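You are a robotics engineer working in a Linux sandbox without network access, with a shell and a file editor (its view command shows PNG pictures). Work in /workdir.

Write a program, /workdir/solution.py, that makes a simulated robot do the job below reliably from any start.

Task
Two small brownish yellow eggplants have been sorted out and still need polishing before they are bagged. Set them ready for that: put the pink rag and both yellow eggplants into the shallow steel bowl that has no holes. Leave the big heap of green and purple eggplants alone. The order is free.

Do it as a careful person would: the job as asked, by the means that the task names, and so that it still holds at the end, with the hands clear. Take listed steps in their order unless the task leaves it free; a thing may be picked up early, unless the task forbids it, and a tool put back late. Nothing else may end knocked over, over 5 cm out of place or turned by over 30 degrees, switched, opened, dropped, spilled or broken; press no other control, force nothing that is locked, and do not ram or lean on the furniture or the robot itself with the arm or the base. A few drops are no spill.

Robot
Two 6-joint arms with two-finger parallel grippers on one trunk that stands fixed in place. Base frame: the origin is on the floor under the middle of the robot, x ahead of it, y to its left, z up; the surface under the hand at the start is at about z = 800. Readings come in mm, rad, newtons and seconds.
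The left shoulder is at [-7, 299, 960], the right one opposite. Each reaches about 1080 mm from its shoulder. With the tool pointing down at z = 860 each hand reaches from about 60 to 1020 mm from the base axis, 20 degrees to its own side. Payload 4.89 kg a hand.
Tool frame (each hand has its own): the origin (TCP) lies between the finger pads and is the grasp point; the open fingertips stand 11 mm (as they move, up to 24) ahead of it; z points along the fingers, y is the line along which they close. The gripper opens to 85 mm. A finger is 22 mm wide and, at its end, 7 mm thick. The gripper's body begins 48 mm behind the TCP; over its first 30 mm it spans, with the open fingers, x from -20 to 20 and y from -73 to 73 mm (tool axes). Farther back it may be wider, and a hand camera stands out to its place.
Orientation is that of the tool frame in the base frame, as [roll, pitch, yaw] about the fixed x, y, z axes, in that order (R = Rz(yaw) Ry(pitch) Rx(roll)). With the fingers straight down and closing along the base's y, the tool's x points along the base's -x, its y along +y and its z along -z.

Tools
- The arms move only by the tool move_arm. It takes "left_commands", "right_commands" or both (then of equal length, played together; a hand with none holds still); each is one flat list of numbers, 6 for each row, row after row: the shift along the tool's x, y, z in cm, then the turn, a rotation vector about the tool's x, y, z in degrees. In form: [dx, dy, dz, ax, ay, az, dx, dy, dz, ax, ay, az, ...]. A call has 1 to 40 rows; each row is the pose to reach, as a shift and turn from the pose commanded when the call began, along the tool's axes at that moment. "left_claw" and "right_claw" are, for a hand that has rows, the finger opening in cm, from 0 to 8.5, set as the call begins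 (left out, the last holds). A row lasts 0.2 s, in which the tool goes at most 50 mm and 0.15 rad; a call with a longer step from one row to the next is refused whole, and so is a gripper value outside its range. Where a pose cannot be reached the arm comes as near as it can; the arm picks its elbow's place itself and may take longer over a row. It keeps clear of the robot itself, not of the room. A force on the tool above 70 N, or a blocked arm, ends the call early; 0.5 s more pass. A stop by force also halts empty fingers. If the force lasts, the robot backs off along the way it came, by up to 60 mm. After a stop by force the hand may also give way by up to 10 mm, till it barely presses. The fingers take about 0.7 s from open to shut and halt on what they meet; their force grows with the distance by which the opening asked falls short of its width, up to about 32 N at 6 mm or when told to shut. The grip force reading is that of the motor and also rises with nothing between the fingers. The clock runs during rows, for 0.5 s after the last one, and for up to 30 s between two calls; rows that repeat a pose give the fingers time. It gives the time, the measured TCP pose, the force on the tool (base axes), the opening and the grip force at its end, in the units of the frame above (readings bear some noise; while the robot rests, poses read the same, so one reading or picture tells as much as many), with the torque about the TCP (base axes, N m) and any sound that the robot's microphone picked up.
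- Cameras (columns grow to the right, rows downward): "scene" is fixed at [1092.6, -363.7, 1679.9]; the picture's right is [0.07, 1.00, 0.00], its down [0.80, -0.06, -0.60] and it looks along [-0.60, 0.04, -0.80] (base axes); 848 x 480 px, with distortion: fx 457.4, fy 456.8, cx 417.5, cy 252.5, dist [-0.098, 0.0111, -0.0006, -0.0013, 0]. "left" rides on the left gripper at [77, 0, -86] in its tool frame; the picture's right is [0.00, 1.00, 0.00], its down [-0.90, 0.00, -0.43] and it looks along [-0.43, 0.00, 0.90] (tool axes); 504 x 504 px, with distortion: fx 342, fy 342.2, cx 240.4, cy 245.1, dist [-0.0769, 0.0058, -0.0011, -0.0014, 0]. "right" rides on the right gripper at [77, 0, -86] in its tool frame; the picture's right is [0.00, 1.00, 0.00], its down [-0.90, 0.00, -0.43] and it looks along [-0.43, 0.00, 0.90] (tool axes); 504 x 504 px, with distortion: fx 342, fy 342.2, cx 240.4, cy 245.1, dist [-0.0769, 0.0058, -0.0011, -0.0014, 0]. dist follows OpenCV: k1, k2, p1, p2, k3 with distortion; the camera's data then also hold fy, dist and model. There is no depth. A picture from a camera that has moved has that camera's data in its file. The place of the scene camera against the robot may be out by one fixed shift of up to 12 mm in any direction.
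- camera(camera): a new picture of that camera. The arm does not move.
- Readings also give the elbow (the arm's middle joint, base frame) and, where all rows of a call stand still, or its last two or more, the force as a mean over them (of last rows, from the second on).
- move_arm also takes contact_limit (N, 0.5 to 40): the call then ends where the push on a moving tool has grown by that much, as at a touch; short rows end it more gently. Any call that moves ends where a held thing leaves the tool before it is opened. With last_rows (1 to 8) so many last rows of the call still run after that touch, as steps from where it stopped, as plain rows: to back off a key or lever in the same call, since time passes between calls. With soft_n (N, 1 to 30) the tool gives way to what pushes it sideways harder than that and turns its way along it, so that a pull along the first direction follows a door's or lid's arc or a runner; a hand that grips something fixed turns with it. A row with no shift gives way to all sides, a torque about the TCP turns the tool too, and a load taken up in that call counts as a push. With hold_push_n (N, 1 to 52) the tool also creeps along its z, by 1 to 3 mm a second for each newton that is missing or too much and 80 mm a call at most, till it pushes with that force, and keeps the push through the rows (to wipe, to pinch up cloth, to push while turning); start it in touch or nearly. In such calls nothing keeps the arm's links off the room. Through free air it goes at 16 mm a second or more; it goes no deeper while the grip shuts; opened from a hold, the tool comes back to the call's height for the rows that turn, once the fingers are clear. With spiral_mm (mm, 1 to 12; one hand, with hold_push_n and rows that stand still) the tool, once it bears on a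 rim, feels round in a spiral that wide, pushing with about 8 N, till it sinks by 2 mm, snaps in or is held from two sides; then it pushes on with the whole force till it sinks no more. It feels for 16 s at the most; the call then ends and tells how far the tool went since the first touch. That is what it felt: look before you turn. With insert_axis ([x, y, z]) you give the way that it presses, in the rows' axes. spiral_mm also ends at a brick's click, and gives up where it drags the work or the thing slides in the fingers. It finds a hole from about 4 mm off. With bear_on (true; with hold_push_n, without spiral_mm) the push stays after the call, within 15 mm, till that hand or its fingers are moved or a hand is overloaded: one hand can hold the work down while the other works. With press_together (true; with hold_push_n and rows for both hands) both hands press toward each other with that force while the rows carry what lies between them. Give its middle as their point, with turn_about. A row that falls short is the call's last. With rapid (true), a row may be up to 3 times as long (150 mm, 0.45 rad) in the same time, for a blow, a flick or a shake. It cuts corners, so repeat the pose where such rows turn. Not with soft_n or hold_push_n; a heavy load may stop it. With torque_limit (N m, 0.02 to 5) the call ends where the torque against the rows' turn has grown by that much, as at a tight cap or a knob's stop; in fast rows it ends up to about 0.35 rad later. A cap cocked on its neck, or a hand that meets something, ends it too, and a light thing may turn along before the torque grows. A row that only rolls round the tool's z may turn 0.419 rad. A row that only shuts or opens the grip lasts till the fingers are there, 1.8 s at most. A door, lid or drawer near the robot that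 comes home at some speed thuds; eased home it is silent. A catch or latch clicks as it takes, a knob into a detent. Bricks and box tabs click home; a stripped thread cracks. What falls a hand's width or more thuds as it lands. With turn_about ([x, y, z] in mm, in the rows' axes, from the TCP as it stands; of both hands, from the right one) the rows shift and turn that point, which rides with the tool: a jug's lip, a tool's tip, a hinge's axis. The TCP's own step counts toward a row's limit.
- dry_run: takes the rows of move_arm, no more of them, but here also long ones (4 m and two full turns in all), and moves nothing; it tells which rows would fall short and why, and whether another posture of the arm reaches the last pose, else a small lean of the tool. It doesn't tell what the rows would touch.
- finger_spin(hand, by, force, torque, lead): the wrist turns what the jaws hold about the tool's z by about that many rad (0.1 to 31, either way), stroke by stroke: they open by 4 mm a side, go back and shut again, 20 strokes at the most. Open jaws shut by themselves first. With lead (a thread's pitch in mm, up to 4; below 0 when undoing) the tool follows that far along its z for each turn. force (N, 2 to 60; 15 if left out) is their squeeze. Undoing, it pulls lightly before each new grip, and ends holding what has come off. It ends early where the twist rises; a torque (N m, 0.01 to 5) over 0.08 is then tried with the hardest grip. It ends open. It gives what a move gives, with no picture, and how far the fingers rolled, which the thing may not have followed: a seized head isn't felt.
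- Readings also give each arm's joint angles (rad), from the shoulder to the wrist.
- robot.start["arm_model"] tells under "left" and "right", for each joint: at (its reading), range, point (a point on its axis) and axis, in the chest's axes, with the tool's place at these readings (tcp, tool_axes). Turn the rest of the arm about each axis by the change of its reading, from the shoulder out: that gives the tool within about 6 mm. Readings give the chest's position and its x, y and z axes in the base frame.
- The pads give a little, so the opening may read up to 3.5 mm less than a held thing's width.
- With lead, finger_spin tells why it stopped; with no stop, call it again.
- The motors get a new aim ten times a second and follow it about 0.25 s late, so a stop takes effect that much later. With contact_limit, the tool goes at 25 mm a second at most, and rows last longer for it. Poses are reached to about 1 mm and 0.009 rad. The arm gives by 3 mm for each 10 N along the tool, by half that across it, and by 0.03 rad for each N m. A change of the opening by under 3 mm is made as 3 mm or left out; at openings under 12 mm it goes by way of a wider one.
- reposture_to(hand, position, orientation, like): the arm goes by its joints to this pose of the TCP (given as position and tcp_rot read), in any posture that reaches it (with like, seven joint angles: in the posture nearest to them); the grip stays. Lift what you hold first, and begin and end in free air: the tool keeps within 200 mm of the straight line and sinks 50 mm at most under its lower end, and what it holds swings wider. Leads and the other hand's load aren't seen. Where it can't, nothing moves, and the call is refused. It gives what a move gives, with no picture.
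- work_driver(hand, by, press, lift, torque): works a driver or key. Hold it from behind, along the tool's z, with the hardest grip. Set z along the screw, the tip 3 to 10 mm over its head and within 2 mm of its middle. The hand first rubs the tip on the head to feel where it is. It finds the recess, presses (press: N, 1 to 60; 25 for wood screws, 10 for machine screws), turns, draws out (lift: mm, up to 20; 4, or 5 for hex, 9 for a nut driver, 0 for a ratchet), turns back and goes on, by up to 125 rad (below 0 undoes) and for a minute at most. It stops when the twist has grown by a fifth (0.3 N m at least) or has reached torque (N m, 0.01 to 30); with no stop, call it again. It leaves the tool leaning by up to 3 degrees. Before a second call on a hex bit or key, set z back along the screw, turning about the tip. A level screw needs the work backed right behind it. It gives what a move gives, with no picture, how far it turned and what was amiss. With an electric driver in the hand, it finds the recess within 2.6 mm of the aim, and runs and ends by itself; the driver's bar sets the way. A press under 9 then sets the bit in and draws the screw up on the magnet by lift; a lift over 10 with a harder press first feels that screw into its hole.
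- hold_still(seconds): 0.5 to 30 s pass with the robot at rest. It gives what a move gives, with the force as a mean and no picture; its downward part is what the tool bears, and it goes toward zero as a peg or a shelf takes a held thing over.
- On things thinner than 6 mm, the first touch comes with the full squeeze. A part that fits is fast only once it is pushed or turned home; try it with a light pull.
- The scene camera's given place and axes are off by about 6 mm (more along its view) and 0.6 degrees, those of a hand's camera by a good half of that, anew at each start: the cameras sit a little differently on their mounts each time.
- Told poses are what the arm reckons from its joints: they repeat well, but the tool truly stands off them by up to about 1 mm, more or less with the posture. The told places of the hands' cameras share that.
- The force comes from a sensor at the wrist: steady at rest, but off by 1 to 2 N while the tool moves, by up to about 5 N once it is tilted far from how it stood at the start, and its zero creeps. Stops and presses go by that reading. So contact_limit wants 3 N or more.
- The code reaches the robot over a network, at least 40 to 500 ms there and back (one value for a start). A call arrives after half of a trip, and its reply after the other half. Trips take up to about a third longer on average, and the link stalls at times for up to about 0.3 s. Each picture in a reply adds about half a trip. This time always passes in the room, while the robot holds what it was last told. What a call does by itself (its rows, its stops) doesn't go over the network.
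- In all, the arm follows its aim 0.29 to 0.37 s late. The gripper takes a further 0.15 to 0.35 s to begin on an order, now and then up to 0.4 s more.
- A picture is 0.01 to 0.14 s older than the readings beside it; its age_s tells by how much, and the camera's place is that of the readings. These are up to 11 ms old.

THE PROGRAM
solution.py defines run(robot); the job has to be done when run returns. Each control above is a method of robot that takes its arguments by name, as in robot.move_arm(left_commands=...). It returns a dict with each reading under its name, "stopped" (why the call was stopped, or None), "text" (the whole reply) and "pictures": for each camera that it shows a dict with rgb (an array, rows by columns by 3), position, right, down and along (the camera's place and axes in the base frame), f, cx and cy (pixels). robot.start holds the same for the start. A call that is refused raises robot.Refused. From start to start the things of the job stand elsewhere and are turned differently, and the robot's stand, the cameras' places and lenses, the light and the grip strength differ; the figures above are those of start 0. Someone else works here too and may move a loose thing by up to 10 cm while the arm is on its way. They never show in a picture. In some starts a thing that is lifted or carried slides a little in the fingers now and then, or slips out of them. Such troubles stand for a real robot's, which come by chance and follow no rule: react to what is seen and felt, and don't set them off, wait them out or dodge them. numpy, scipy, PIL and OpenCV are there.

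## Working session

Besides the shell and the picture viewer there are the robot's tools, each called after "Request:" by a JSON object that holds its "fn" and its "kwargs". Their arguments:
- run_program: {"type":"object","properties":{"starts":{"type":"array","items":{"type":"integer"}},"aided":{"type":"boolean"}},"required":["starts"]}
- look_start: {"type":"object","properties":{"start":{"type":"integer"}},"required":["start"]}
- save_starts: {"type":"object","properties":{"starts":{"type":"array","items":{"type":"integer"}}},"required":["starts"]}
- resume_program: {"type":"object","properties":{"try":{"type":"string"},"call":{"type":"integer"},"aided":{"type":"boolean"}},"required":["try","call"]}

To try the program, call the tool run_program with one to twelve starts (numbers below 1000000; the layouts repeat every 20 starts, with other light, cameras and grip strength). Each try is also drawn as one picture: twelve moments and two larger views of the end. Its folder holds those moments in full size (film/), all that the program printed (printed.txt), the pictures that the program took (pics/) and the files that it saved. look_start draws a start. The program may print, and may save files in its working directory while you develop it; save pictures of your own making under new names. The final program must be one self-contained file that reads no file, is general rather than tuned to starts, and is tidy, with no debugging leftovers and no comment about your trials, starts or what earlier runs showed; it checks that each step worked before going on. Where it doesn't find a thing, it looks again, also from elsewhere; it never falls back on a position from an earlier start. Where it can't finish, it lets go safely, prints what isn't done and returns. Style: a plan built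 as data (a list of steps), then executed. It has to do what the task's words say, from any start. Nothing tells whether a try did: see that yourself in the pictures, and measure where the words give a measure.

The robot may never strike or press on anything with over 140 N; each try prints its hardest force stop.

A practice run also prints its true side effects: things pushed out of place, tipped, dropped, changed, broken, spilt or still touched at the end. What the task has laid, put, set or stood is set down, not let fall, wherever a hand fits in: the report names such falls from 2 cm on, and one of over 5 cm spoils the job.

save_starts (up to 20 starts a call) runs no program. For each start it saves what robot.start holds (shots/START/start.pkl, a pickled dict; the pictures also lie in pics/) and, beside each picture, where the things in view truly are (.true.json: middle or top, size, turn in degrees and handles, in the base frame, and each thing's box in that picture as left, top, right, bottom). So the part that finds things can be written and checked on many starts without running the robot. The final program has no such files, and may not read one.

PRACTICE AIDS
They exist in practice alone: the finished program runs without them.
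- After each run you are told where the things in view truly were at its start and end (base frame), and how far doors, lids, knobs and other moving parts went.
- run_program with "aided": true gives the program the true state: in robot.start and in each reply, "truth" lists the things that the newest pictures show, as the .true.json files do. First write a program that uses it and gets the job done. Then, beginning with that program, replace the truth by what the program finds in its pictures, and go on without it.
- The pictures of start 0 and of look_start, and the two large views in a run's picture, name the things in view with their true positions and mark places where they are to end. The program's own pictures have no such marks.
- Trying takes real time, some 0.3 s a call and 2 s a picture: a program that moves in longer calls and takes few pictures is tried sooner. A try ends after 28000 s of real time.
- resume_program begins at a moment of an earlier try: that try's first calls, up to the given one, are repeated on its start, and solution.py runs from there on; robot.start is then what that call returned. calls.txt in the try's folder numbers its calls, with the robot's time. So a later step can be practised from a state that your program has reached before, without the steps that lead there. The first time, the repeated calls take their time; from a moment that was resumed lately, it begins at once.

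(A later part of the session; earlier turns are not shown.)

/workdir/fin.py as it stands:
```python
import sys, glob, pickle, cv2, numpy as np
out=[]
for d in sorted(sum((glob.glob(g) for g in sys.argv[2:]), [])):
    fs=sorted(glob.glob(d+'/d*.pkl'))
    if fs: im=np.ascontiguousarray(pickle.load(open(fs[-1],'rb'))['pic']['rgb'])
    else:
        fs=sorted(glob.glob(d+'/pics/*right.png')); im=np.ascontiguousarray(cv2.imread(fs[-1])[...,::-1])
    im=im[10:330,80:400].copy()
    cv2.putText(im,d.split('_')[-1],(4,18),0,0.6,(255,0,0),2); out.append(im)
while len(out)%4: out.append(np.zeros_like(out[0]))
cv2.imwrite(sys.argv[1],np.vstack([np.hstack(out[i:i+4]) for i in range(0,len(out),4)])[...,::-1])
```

Request:
{"fn": "run_program", "kwargs": {"starts": [2000,2003,2017,2013,2014,2015,2016,2018,2019,2007]}}

```text
start 2000: the program ran to its end; ended at 147 s after 112 calls; force stops 0; side effects: none; picture: runs/014_start2000/film.png
truly, at the start (base frame, mm): pink rag middle [865.0, -529.0, 809.0], its own corners [[798.0, -494.0, 801.0], [803.0, -587.0, 801.0], [948.0, -554.0, 801.0], [936.0, -461.0, 801.0]], 46% lying open; scale bowl middle [316.0, -432.0, 822.0], turned 89.0 degrees; eggplant middle [432.0, -78.0, 859.0], turned -90.0 degrees; eggplant middle [291.0, -638.0, 827.0], turned 76.0 degrees; sponge middle [430.0, -80.0, 816.0]; weathered board middle [748.0, -627.0, 808.0], turned -95.0 degrees; clear bag middle [810.0, 0.0, 860.0], its own corners [[705.0, 92.0, 854.0], [668.0, -6.0, 858.0], [919.0, -89.0, 864.0], [948.0, 17.0, 861.0]], 95% lying open; dotted cloth middle [531.0, -903.0, 837.0], its own corners [[396.0, -772.0, 801.0], [410.0, -1017.0, 801.0], [658.0, -1037.0, 801.0], [658.0, -760.0, 801.0]], 55% lying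 open; clear bag middle [808.0, 39.0, 854.0], its own corners [[663.0, 60.0, 856.0], [692.0, -49.0, 857.0], [951.0, 18.0, 854.0], [922.0, 122.0, 838.0]], 99% lying open; cardboard box middle [816.0, 3.0, 868.0], turned -90.0 degrees; welded bag block middle [825.0, -16.0, 842.0], turned -89.0 degrees
truly, at the end (base frame, mm): pink rag middle [314.0, -438.0, 815.0], its own corners [[256.0, -406.0, 805.0], [245.0, -468.0, 820.0], [396.0, -451.0, 819.0], [385.0, -390.0, 820.0]], 38% lying open; scale bowl middle [316.0, -432.0, 822.0], turned 89.0 degrees; eggplant middle [330.0, -414.0, 834.0], turned -85.0 degrees; eggplant middle [286.0, -447.0, 831.0], turned 78.0 degrees; sponge middle [430.0, -80.0, 816.0]
park the left arm
survey the counter
take the rag
bring it over the bowl
lay it in the bowl
take a yellow eggplant
bring it over the bowl
set it in the bowl
take a yellow eggplant
bring it over the bowl
set it in the bowl
survey the counter
Done: the rag and both eggplants are in the bowl.

start 2003: the program ran to its end; ended at 146 s after 119 calls; force stops 0; side effects: none; picture: runs/014_start2003/film.png
truly, at the start (base frame, mm): pink rag middle [865.0, -429.0, 809.0], its own corners [[798.0, -394.0, 801.0], [803.0, -487.0, 801.0], [948.0, -454.0, 801.0], [936.0, -361.0, 801.0]], 46% lying open; scale bowl middle [510.0, -143.0, 822.0], turned -180.0 degrees; eggplant middle [432.0, 22.0, 859.0], turned -90.0 degrees; eggplant middle [241.0, -385.0, 827.0], turned 34.0 degrees; sponge middle [430.0, 20.0, 816.0]; dotted cloth middle [531.0, -803.0, 837.0], its own corners [[396.0, -672.0, 801.0], [410.0, -917.0, 801.0], [658.0, -937.0, 801.0], [658.0, -660.0, 801.0]], 55% lying open; weathered board middle [748.0,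 -527.0, 808.0], turned -95.0 degrees; knotted bag middle [761.0, -784.0, 896.0], turned -84.0 degrees; knotted bag middle [751.0, -773.0, 838.0], turned -99.0 degrees; clear bag middle [810.0, 100.0, 860.0], its own corners [[705.0, 192.0, 854.0], [668.0, 94.0, 858.0], [919.0, 11.0, 864.0], [948.0, 117.0, 861.0]], 95% lying open
truly, at the end (base frame, mm): pink rag middle [511.0, -158.0, 814.0], its own corners [[460.0, -112.0, 805.0], [483.0, -200.0, 805.0], [504.0, -219.0, 827.0], [546.0, -94.0, 813.0]], 42% lying open; scale bowl middle [510.0, -143.0, 822.0], turned -180.0 degrees; eggplant middle [545.0, -102.0, 821.0], turned -58.0 degrees; eggplant middle [482.0, -145.0, 832.0], turned 35.0 degrees; sponge middle [430.0, 20.0, 816.0]; clear bag middle [810.0, 100.0, 860.0], its own corners [[705.0, 192.0, 854.0], [668.0, 94.0, 858.0], [919.0, 11.0, 864.0], [948.0, 117.0, 861.0]], 95% lying open; clear bag middle [851.0, 51.0, 858.0], its own corners [[720.0, 114.0, 856.0], [714.0, 3.0, 856.0], [977.0, -5.0, 876.0], [984.0, 91.0, 858.0]], 97% lying open; welded bag block middle [825.0, 84.0, 842.0], turned -89.0 degrees; cardboard box middle [816.0, 103.0, 868.0], turned -90.0 degrees; welded bag block middle [821.0, 82.0, 818.0], turned -90.0 degrees; clear bag middle [808.0, 139.0, 854.0], its own corners [[663.0, 160.0, 856.0], [692.0, 51.0, 857.0], [951.0, 118.0, 854.0], [922.0, 222.0, 838.0]], 99% lying open
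park the left arm
survey the counter
take the rag
bring it over the bowl
lay it in the bowl
take a yellow eggplant
bring it over the bowl
set it in the bowl
take a yellow eggplant
bring it over the bowl
set it in the bowl
survey the counter
Done: the rag and both eggplants are in the bowl.

start 2017: the program ran to its end; ended at 189 s after 112 calls; force stops 0; side effects: none; picture: runs/014_start2017/film.png
truly, at the start (base frame, mm): pink rag middle [965.0, -479.0, 809.0], its own corners [[898.0, -443.0, 801.0], [903.0, -537.0, 801.0], [1048.0, -504.0, 801.0], [1036.0, -411.0, 801.0]], 46% lying open; scale bowl middle [521.0, -418.0, 822.0], turned -75.0 degrees; eggplant middle [532.0, -28.0, 859.0], turned -90.0 degrees; eggplant middle [377.0, -413.0, 827.0], turned -20.0 degrees; sponge middle [530.0, -30.0, 816.0]; clear bag middle [910.0, 50.0, 860.0], its own corners [[805.0, 142.0, 854.0], [768.0, 44.0, 858.0], [1019.0, -39.0, 864.0], [1048.0, 67.0, 861.0]], 95% lying open; clear bag middle [908.0, 89.0, 854.0], its own corners [[763.0, 110.0, 856.0], [792.0, 2.0, 857.0], [1051.0, 68.0, 854.0], [1022.0, 173.0, 838.0]], 99% lying open; cardboard box middle [916.0, 53.0, 868.0], turned -90.0 degrees; welded bag block middle [925.0, 35.0, 842.0], turned -88.0 degrees
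truly, at the end (base frame, mm): pink rag middle [513.0, -397.0, 815.0], its own corners [[456.0, -393.0, 823.0], [471.0, -429.0, 805.0], [569.0, -406.0, 805.0], [571.0, -349.0, 825.0]], 27% lying open; scale bowl middle [521.0, -418.0, 822.0], turned -75.0 degrees; eggplant middle [544.0, -440.0, 831.0], turned -86.0 degrees; eggplant middle [492.0, -416.0, 832.0], turned -32.0 degrees; weathered board middle [848.0, -577.0, 808.0], turned -95.0 degrees; sponge middle [530.0, -30.0, 816.0]
park the left arm
survey the counter
take the rag
bring it over the bowl
lay it in the bowl
take a yellow eggplant
bring it over the bowl
set it in the bowl
take a yellow eggplant
bring it over the bowl
set it in the bowl
survey the counter
Done: the rag and both eggplants are in the bowl.

start 2013: the program ran to its end; ended at 140 s after 108 calls; force stops 0; side effects: none; picture: runs/014_start2013/film.png
truly, at the start (base frame, mm): pink rag middle [865.0, -479.0, 809.0], its own corners [[798.0, -444.0, 801.0], [803.0, -537.0, 801.0], [948.0, -504.0, 801.0], [936.0, -411.0, 801.0]], 46% lying open; scale bowl middle [330.0, -233.0, 822.0], turned 5.0 degrees; eggplant middle [432.0, -28.0, 859.0], turned -90.0 degrees; eggplant middle [318.0, -582.0, 827.0], turned -155.0 degrees; sponge middle [430.0, -30.0, 816.0]; clear bag middle [810.0, 50.0, 860.0], its own corners [[705.0, 142.0, 854.0], [668.0, 44.0, 858.0], [919.0, -39.0, 864.0], [948.0, 67.0, 861.0]], 95% lying open; clear bag middle [808.0, 89.0, 854.0], its own corners [[663.0, 110.0, 856.0], [692.0, 1.0, 857.0], [951.0, 68.0, 854.0], [922.0, 172.0, 838.0]], 99% lying open; cardboard box middle [816.0, 53.0, 868.0], turned -90.0 degrees; welded bag block middle [825.0, 34.0, 842.0],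 turned -89.0 degrees; clear bag middle [851.0, 1.0, 858.0], its own corners [[720.0, 64.0, 856.0], [714.0, -47.0, 856.0], [976.0, -55.0, 876.0], [984.0, 41.0, 858.0]], 97% lying open; welded bag block middle [821.0, 32.0, 818.0], turned -90.0 degrees; clear bag middle [870.0, 52.0, 857.0], its own corners [[740.0, -13.0, 861.0], [825.0, -82.0, 862.0], [993.0, 116.0, 868.0], [913.0, 172.0, 859.0]], 96% lying open; clear bag middle [878.0, 63.0, 872.0], its own corners [[757.0, 116.0, 862.0], [751.0, 7.0, 860.0], [995.0, 23.0, 871.0], [991.0, 123.0, 867.0]], 87% lying open; clear bag middle [889.0, 42.0, 864.0], its own corners [[749.0, 39.0, 865.0], [792.0, -60.0, 865.0], [999.0, 51.0, 893.0], [981.0, 143.0, 860.0]], 89% lying open
truly, at the end (base frame, mm): pink rag middle [331.0, -224.0, 814.0], its own corners [[287.0, -221.0, 805.0], [268.0, -255.0, 805.0], [385.0, -224.0, 805.0], [364.0, -171.0, 811.0]], 38% lying open; scale bowl middle [330.0, -233.0, 822.0], turned 5.0 degrees; eggplant middle [345.0, -248.0, 831.0], turned -81.0 degrees; eggplant middle [296.0, -224.0, 832.0], turned -149.0 degrees; sponge middle [430.0, -30.0, 816.0]
park the left arm
survey the counter
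take the rag
bring it over the bowl
lay it in the bowl
take a yellow eggplant
bring it over the bowl
set it in the bowl
take a yellow eggplant
bring it over the bowl
set it in the bowl
survey the counter
Done: the rag and both eggplants are in the bowl.

start 2014: the program ran to its end; ended at 161 s after 108 calls; force stops 0; side effects: none; picture: runs/014_start2014/film.png
truly, at the start (base frame, mm): pink rag middle [915.0, -479.0, 809.0], its own corners [[848.0, -443.0, 801.0], [853.0, -537.0, 801.0], [998.0, -504.0, 801.0], [986.0, -411.0, 801.0]], 46% lying open; scale bowl middle [384.0, -258.0, 822.0], turned 78.0 degrees; eggplant middle [482.0, -28.0, 859.0], turned -90.0 degrees; eggplant middle [465.0, -554.0, 827.0], turned -92.0 degrees; sponge middle [480.0, -30.0, 816.0]; dotted cloth middle [581.0, -852.0, 837.0], its own corners [[446.0, -722.0, 801.0], [461.0, -967.0, 801.0], [708.0, -987.0, 801.0], [708.0, -710.0, 801.0]], 55% lying open; weathered board middle [798.0, -577.0, 808.0], turned -95.0 degrees
truly, at the end (base frame, mm): pink rag middle [383.0, -258.0, 815.0], its own corners [[332.0, -221.0, 805.0], [320.0, -306.0, 818.0], [442.0, -254.0, 806.0], [421.0, -228.0, 806.0]], 36% lying open; scale bowl middle [384.0, -258.0, 822.0], turned 78.0 degrees; eggplant middle [391.0, -318.0, 824.0], turned -15.0 degrees; eggplant middle [349.0, -256.0, 832.0], turned -84.0 degrees; sponge middle [480.0, -30.0, 816.0]
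park the left arm
survey the counter
take the rag
bring it over the bowl
lay it in the bowl
take a yellow eggplant
bring it over the bowl
set it in the bowl
take a yellow eggplant
bring it over the bowl
set it in the bowl
survey the counter
Done: the rag and both eggplants are in the bowl.

start 2015: the program ran to its end; ended at 129 s after 108 calls; force stops 0; side effects: none; picture: runs/014_start2015/film.png
truly, at the start (base frame, mm): pink rag middle [865.0, -479.0, 809.0], its own corners [[798.0, -443.0, 801.0], [803.0, -537.0, 801.0], [948.0, -504.0, 801.0], [936.0, -411.0, 801.0]], 46% lying open; scale bowl middle [508.0, -215.0, 822.0], turned -101.0 degrees; eggplant middle [432.0, -28.0, 859.0], turned -90.0 degrees; eggplant middle [442.0, -514.0, 827.0], turned -1.0 degrees; sponge middle [430.0, -30.0, 816.0]
truly, at the end (base frame, mm): pink rag middle [514.0, -207.0, 815.0], its own corners [[522.0, -163.0, 807.0], [449.0, -205.0, 808.0], [540.0, -253.0, 805.0], [558.0, -172.0, 808.0]], 31% lying open; scale bowl middle [508.0, -215.0, 822.0], turned -101.0 degrees; eggplant middle [504.0, -190.0, 835.0], turned -91.0 degrees; eggplant middle [450.0, -233.0, 824.0], turned 1.0 degrees; sponge middle [430.0, -30.0, 816.0]; clear bag middle [810.0, 50.0, 860.0], its own corners [[705.0, 142.0, 854.0], [668.0, 44.0, 858.0], [919.0, -39.0, 864.0], [948.0, 67.0, 861.0]], 95% lying open; clear bag middle [851.0, 1.0, 858.0], its own corners [[720.0, 64.0, 856.0], [714.0, -47.0, 856.0], [977.0, -55.0, 876.0], [984.0, 41.0, 858.0]], 97% lying open; welded bag block middle [825.0, 35.0, 842.0], turned -88.0 degrees; cardboard box middle [816.0, 53.0, 868.0], turned -90.0 degrees; welded bag block middle [821.0, 33.0, 818.0],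 turned -90.0 degrees; eggplant middle [884.0, -331.0, 818.0], turned -106.0 degrees
park the left arm
survey the counter
take the rag
bring it over the bowl
lay it in the bowl
take a yellow eggplant
bring it over the bowl
set it in the bowl
take a yellow eggplant
bring it over the bowl
set it in the bowl
survey the counter
Done: the rag and both eggplants are in the bowl.

start 2016: the program ran to its end; ended at 136 s after 108 calls; force stops 0; side effects: none; picture: runs/014_start2016/film.png
truly, at the start (base frame, mm): pink rag middle [915.0, -429.0, 809.0], its own corners [[848.0, -393.0, 801.0], [853.0, -487.0, 801.0], [998.0, -454.0, 801.0], [986.0, -361.0, 801.0]], 46% lying open; scale bowl middle [585.0, -343.0, 822.0], turned -3.0 degrees; eggplant middle [482.0, 22.0, 859.0], turned -90.0 degrees; eggplant middle [450.0, -438.0, 827.0], turned -97.0 degrees; sponge middle [480.0, 20.0, 816.0]
truly, at the end (base frame, mm): pink rag middle [582.0, -358.0, 814.0], its own corners [[542.0, -349.0, 805.0], [528.0, -375.0, 808.0], [657.0, -376.0, 817.0], [622.0, -310.0, 805.0]], 29% lying open; scale bowl middle [585.0, -343.0, 822.0], turned -3.0 degrees; eggplant middle [600.0, -323.0, 831.0], turned -87.0 degrees; eggplant middle [552.0, -347.0, 833.0], turned -102.0 degrees; weathered board middle [798.0, -527.0, 808.0], turned -95.0 degrees; eggplant middle [934.0, -281.0, 818.0], turned -106.0 degrees; sponge middle [480.0, 20.0, 816.0]; eggplant middle [992.0, -315.0, 823.0], turned 99.0 degrees
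park the left arm
survey the counter
take the rag
bring it over the bowl
lay it in the bowl
take a yellow eggplant
bring it over the bowl
set it in the bowl
take a yellow eggplant
bring it over the bowl
set it in the bowl
survey the counter
Done: the rag and both eggplants are in the bowl.

start 2018: the program ran to its end; ended at 134 s after 108 calls; force stops 0; side effects: none; picture: runs/014_start2018/film.png
truly, at the start (base frame, mm): pink rag middle [915.0, -429.0, 809.0], its own corners [[848.0, -393.0, 801.0], [853.0, -487.0, 801.0], [998.0, -454.0, 801.0], [986.0, -361.0, 801.0]], 46% lying open; scale bowl middle [582.0, -416.0, 822.0], turned 101.0 degrees; eggplant middle [482.0, 22.0, 859.0], turned -90.0 degrees; eggplant middle [312.0, -299.0, 827.0], turned -129.0 degrees; sponge middle [480.0, 20.0, 816.0]; clear bag middle [860.0, 100.0, 860.0], its own corners [[755.0, 192.0, 854.0], [718.0, 94.0, 858.0], [969.0, 11.0, 864.0], [998.0, 117.0, 861.0]], 95% lying open; clear bag middle [901.0, 51.0, 858.0], its own corners [[770.0, 114.0, 856.0], [764.0, 3.0, 856.0], [1027.0, -5.0, 876.0], [1034.0, 91.0, 858.0]], 97% lying open; welded bag block middle [875.0, 85.0, 842.0], turned -88.0 degrees; cardboard box middle [866.0, 103.0, 868.0], turned -90.0 degrees; clear bag middle [858.0, 139.0, 854.0], its own corners [[713.0, 160.0, 856.0], [742.0, 52.0, 857.0], [1001.0, 118.0, 854.0], [972.0, 223.0, 838.0]], 99% lying open; welded bag block middle [871.0, 83.0, 818.0], turned -90.0 degrees; dotted cloth middle [581.0, -802.0, 837.0], its own corners [[446.0, -672.0, 801.0], [461.0, -917.0, 801.0], [708.0, -937.0, 801.0], [708.0, -660.0, 801.0]], 55% lying open
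truly, at the end (base frame, mm): pink rag middle [574.0, -429.0, 813.0], its own corners [[528.0, -387.0, 805.0], [539.0, -451.0, 807.0], [542.0, -467.0, 810.0], [645.0, -384.0, 814.0]], 39% lying open; scale bowl middle [582.0, -416.0, 822.0], turned 101.0 degrees; eggplant middle [602.0, -442.0, 832.0], turned -98.0 degrees; eggplant middle [549.0, -420.0, 833.0], turned -124.0 degrees; weathered board middle [798.0, -527.0, 808.0], turned -95.0 degrees; dotted cloth middle [581.0, -802.0, 837.0], its own corners [[446.0, -672.0, 801.0], [461.0, -917.0, 801.0], [708.0, -937.0, 801.0], [708.0, -660.0, 801.0]], 55% lying open; eggplant middle [934.0, -281.0, 818.0], turned -106.0 degrees; eggplant middle [964.0, -530.0, 819.0], turned 11.0 degrees; knotted bag middle [862.0, -693.0, 822.0], turned -91.0 degrees; knotted bag middle [801.0, -773.0, 838.0], turned -99.0 degrees
truly, parts that move: right low cupboard door turns from 0 (shut) to 108 (open) degrees: 0 at the start, 0 to 0 on the way, 0 at the end
park the left arm
survey the counter
take the rag
bring it over the bowl
lay it in the bowl
take a yellow eggplant
bring it over the bowl
set it in the bowl
take a yellow eggplant
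bring it over the bowl
set it in the bowl
survey the counter
Done: the rag and both eggplants are in the bowl.

start 2019: the program ran to its end; ended at 155 s after 108 calls; force stops 0; side effects: none; picture: runs/014_start2019/film.png
truly, at the start (base frame, mm): pink rag middle [865.0, -479.0, 809.0], its own corners [[798.0, -444.0, 801.0], [803.0, -537.0, 801.0], [948.0, -504.0, 801.0], [936.0, -411.0, 801.0]], 46% lying open; scale bowl middle [517.0, -271.0, 822.0], turned 148.0 degrees; eggplant middle [432.0, -28.0, 859.0], turned -90.0 degrees; eggplant middle [288.0, -253.0, 827.0], turned 94.0 degrees; sponge middle [430.0, -30.0, 816.0]; weathered board middle [748.0, -577.0, 808.0], turned -95.0 degrees; dotted cloth middle [531.0, -853.0, 837.0], its own corners [[396.0, -722.0, 801.0], [410.0, -967.0, 801.0], [658.0, -987.0, 801.0], [658.0, -710.0, 801.0]], 55% lying open; clear bag middle [810.0, 50.0, 860.0], its own corners [[705.0, 142.0, 854.0], [668.0, 44.0, 858.0], [919.0, -39.0, 864.0], [948.0, 67.0, 861.0]], 95% lying open; clear bag middle [808.0, 89.0, 854.0], its own corners [[663.0, 110.0, 856.0], [692.0, 1.0, 857.0], [951.0, 68.0, 854.0], [922.0, 172.0, 838.0]], 99% lying open; cardboard box middle [816.0, 53.0, 868.0], turned -90.0 degrees
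truly, at the end (base frame, mm): pink rag middle [521.0, -277.0, 813.0], its own corners [[467.0, -230.0, 807.0], [457.0, -298.0, 808.0], [581.0, -311.0, 818.0], [583.0, -214.0, 834.0]], 41% lying open; scale bowl middle [517.0, -271.0, 822.0], turned 148.0 degrees; eggplant middle [534.0, -281.0, 832.0], turned -95.0 degrees; eggplant middle [484.0, -266.0, 832.0], turned 91.0 degrees; sponge middle [430.0, -30.0, 816.0]; eggplant middle [884.0, -331.0, 818.0], turned -106.0 degrees; weathered board middle [748.0, -577.0, 808.0], turned -95.0 degrees
park the left arm
survey the counter
take the rag
bring it over the bowl
lay it in the bowl
take a yellow eggplant
bring it over the bowl
set it in the bowl
take a yellow eggplant
bring it over the bowl
set it in the bowl
survey the counter
Done: the rag and both eggplants are in the bowl.

start 2007: the program ran to its end; ended at 137 s after 108 calls; force stops 0; side effects: none; picture: runs/014_start2007/film.png
truly, at the start (base frame, mm): pink rag middle [865.0, -479.0, 809.0], its own corners [[798.0, -444.0, 801.0], [803.0, -537.0, 801.0], [948.0, -504.0, 801.0], [936.0, -411.0, 801.0]], 46% lying open; scale bowl middle [543.0, -197.0, 822.0], turned 4.0 degrees; eggplant middle [432.0, -28.0, 859.0], turned -90.0 degrees; eggplant middle [344.0, -235.0, 827.0], turned 68.0 degrees; sponge middle [430.0, -30.0, 816.0]; clear bag middle [810.0, 50.0, 860.0], its own corners [[705.0, 142.0, 854.0], [668.0, 44.0, 858.0], [919.0, -39.0, 864.0], [948.0, 67.0, 861.0]], 95% lying open; clear bag middle [808.0, 89.0, 854.0], its own corners [[663.0, 110.0, 856.0], [692.0, 1.0, 857.0], [951.0, 68.0, 854.0], [922.0, 172.0, 838.0]], 99% lying open; cardboard box middle [816.0, 53.0, 868.0], turned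 -90.0 degrees; welded bag block middle [825.0, 34.0, 842.0], turned -89.0 degrees
truly, at the end (base frame, mm): pink rag middle [547.0, -202.0, 813.0], its own corners [[487.0, -163.0, 805.0], [489.0, -238.0, 811.0], [601.0, -239.0, 813.0], [626.0, -164.0, 837.0]], 35% lying open; scale bowl middle [543.0, -197.0, 822.0], turned 4.0 degrees; eggplant middle [565.0, -195.0, 833.0], turned -89.0 degrees; eggplant middle [517.0, -206.0, 833.0], turned 70.0 degrees; sponge middle [430.0, -30.0, 816.0]; clear bag middle [810.0, 50.0, 860.0], its own corners [[705.0, 142.0, 854.0], [668.0, 44.0, 858.0], [919.0, -39.0, 864.0], [948.0, 67.0, 861.0]], 95% lying open; clear bag middle [851.0, 1.0, 858.0], its own corners [[720.0, 64.0, 856.0], [714.0, -47.0, 856.0], [976.0, -55.0, 876.0], [984.0, 41.0, 858.0]], 97% lying open; welded bag block middle [825.0, 34.0, 842.0], turned -89.0 degrees; cardboard box middle [816.0, 53.0, 868.0], turned -90.0 degrees; welded bag block middle [821.0, 32.0, 818.0], turned -90.0 degrees; clear bag middle [808.0, 89.0, 854.0], its own corners [[663.0, 110.0, 856.0], [692.0, 1.0, 857.0], [951.0, 68.0, 854.0], [922.0, 172.0, 838.0]], 99% lying open; eggplant middle [884.0, -331.0, 818.0], turned -106.0 degrees; clear bag middle [870.0, 52.0, 857.0], its own corners [[740.0, -13.0, 861.0], [825.0, -82.0, 862.0], [993.0, 116.0, 868.0], [913.0, 172.0, 859.0]], 96% lying open; clear bag middle [889.0, 42.0, 864.0], its own corners [[749.0, 39.0, 865.0], [792.0, -60.0, 865.0], [999.0, 51.0, 893.0], [981.0, 143.0, 860.0]], 89% lying open; started bag middle [937.0, -257.0, 813.0], its own corners [[1048.0, -172.0, 819.0], [953.0, -119.0, 842.0], [841.0, -346.0, 822.0], [924.0, -388.0, 808.0]], 88% lying open; clear bag middle [878.0, 63.0, 872.0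], its own corners [[757.0, 116.0, 862.0], [751.0, 7.0, 860.0], [995.0, 23.0, 871.0], [991.0, 123.0, 867.0]], 87% lying open
park the left arm
survey the counter
take the rag
bring it over the bowl
lay it in the bowl
take a yellow eggplant
bring it over the bowl
set it in the bowl
take a yellow eggplant
bring it over the bowl
set it in the bowl
survey the counter
Done: the rag and both eggplants are in the bowl.
```

```bash
cd /workdir && python fin.py v/fin.png 'runs/014_*' && ls runs/014_start2000 && ls runs/014_start2000/pics | tail -8
```

```text
calls.txt
film
film.png
pics
printed.txt
solution.py
122_right.json
122_right.png
126_right.json
126_right.png
129_right.json
129_right.png
132_right.json
132_right.png
```

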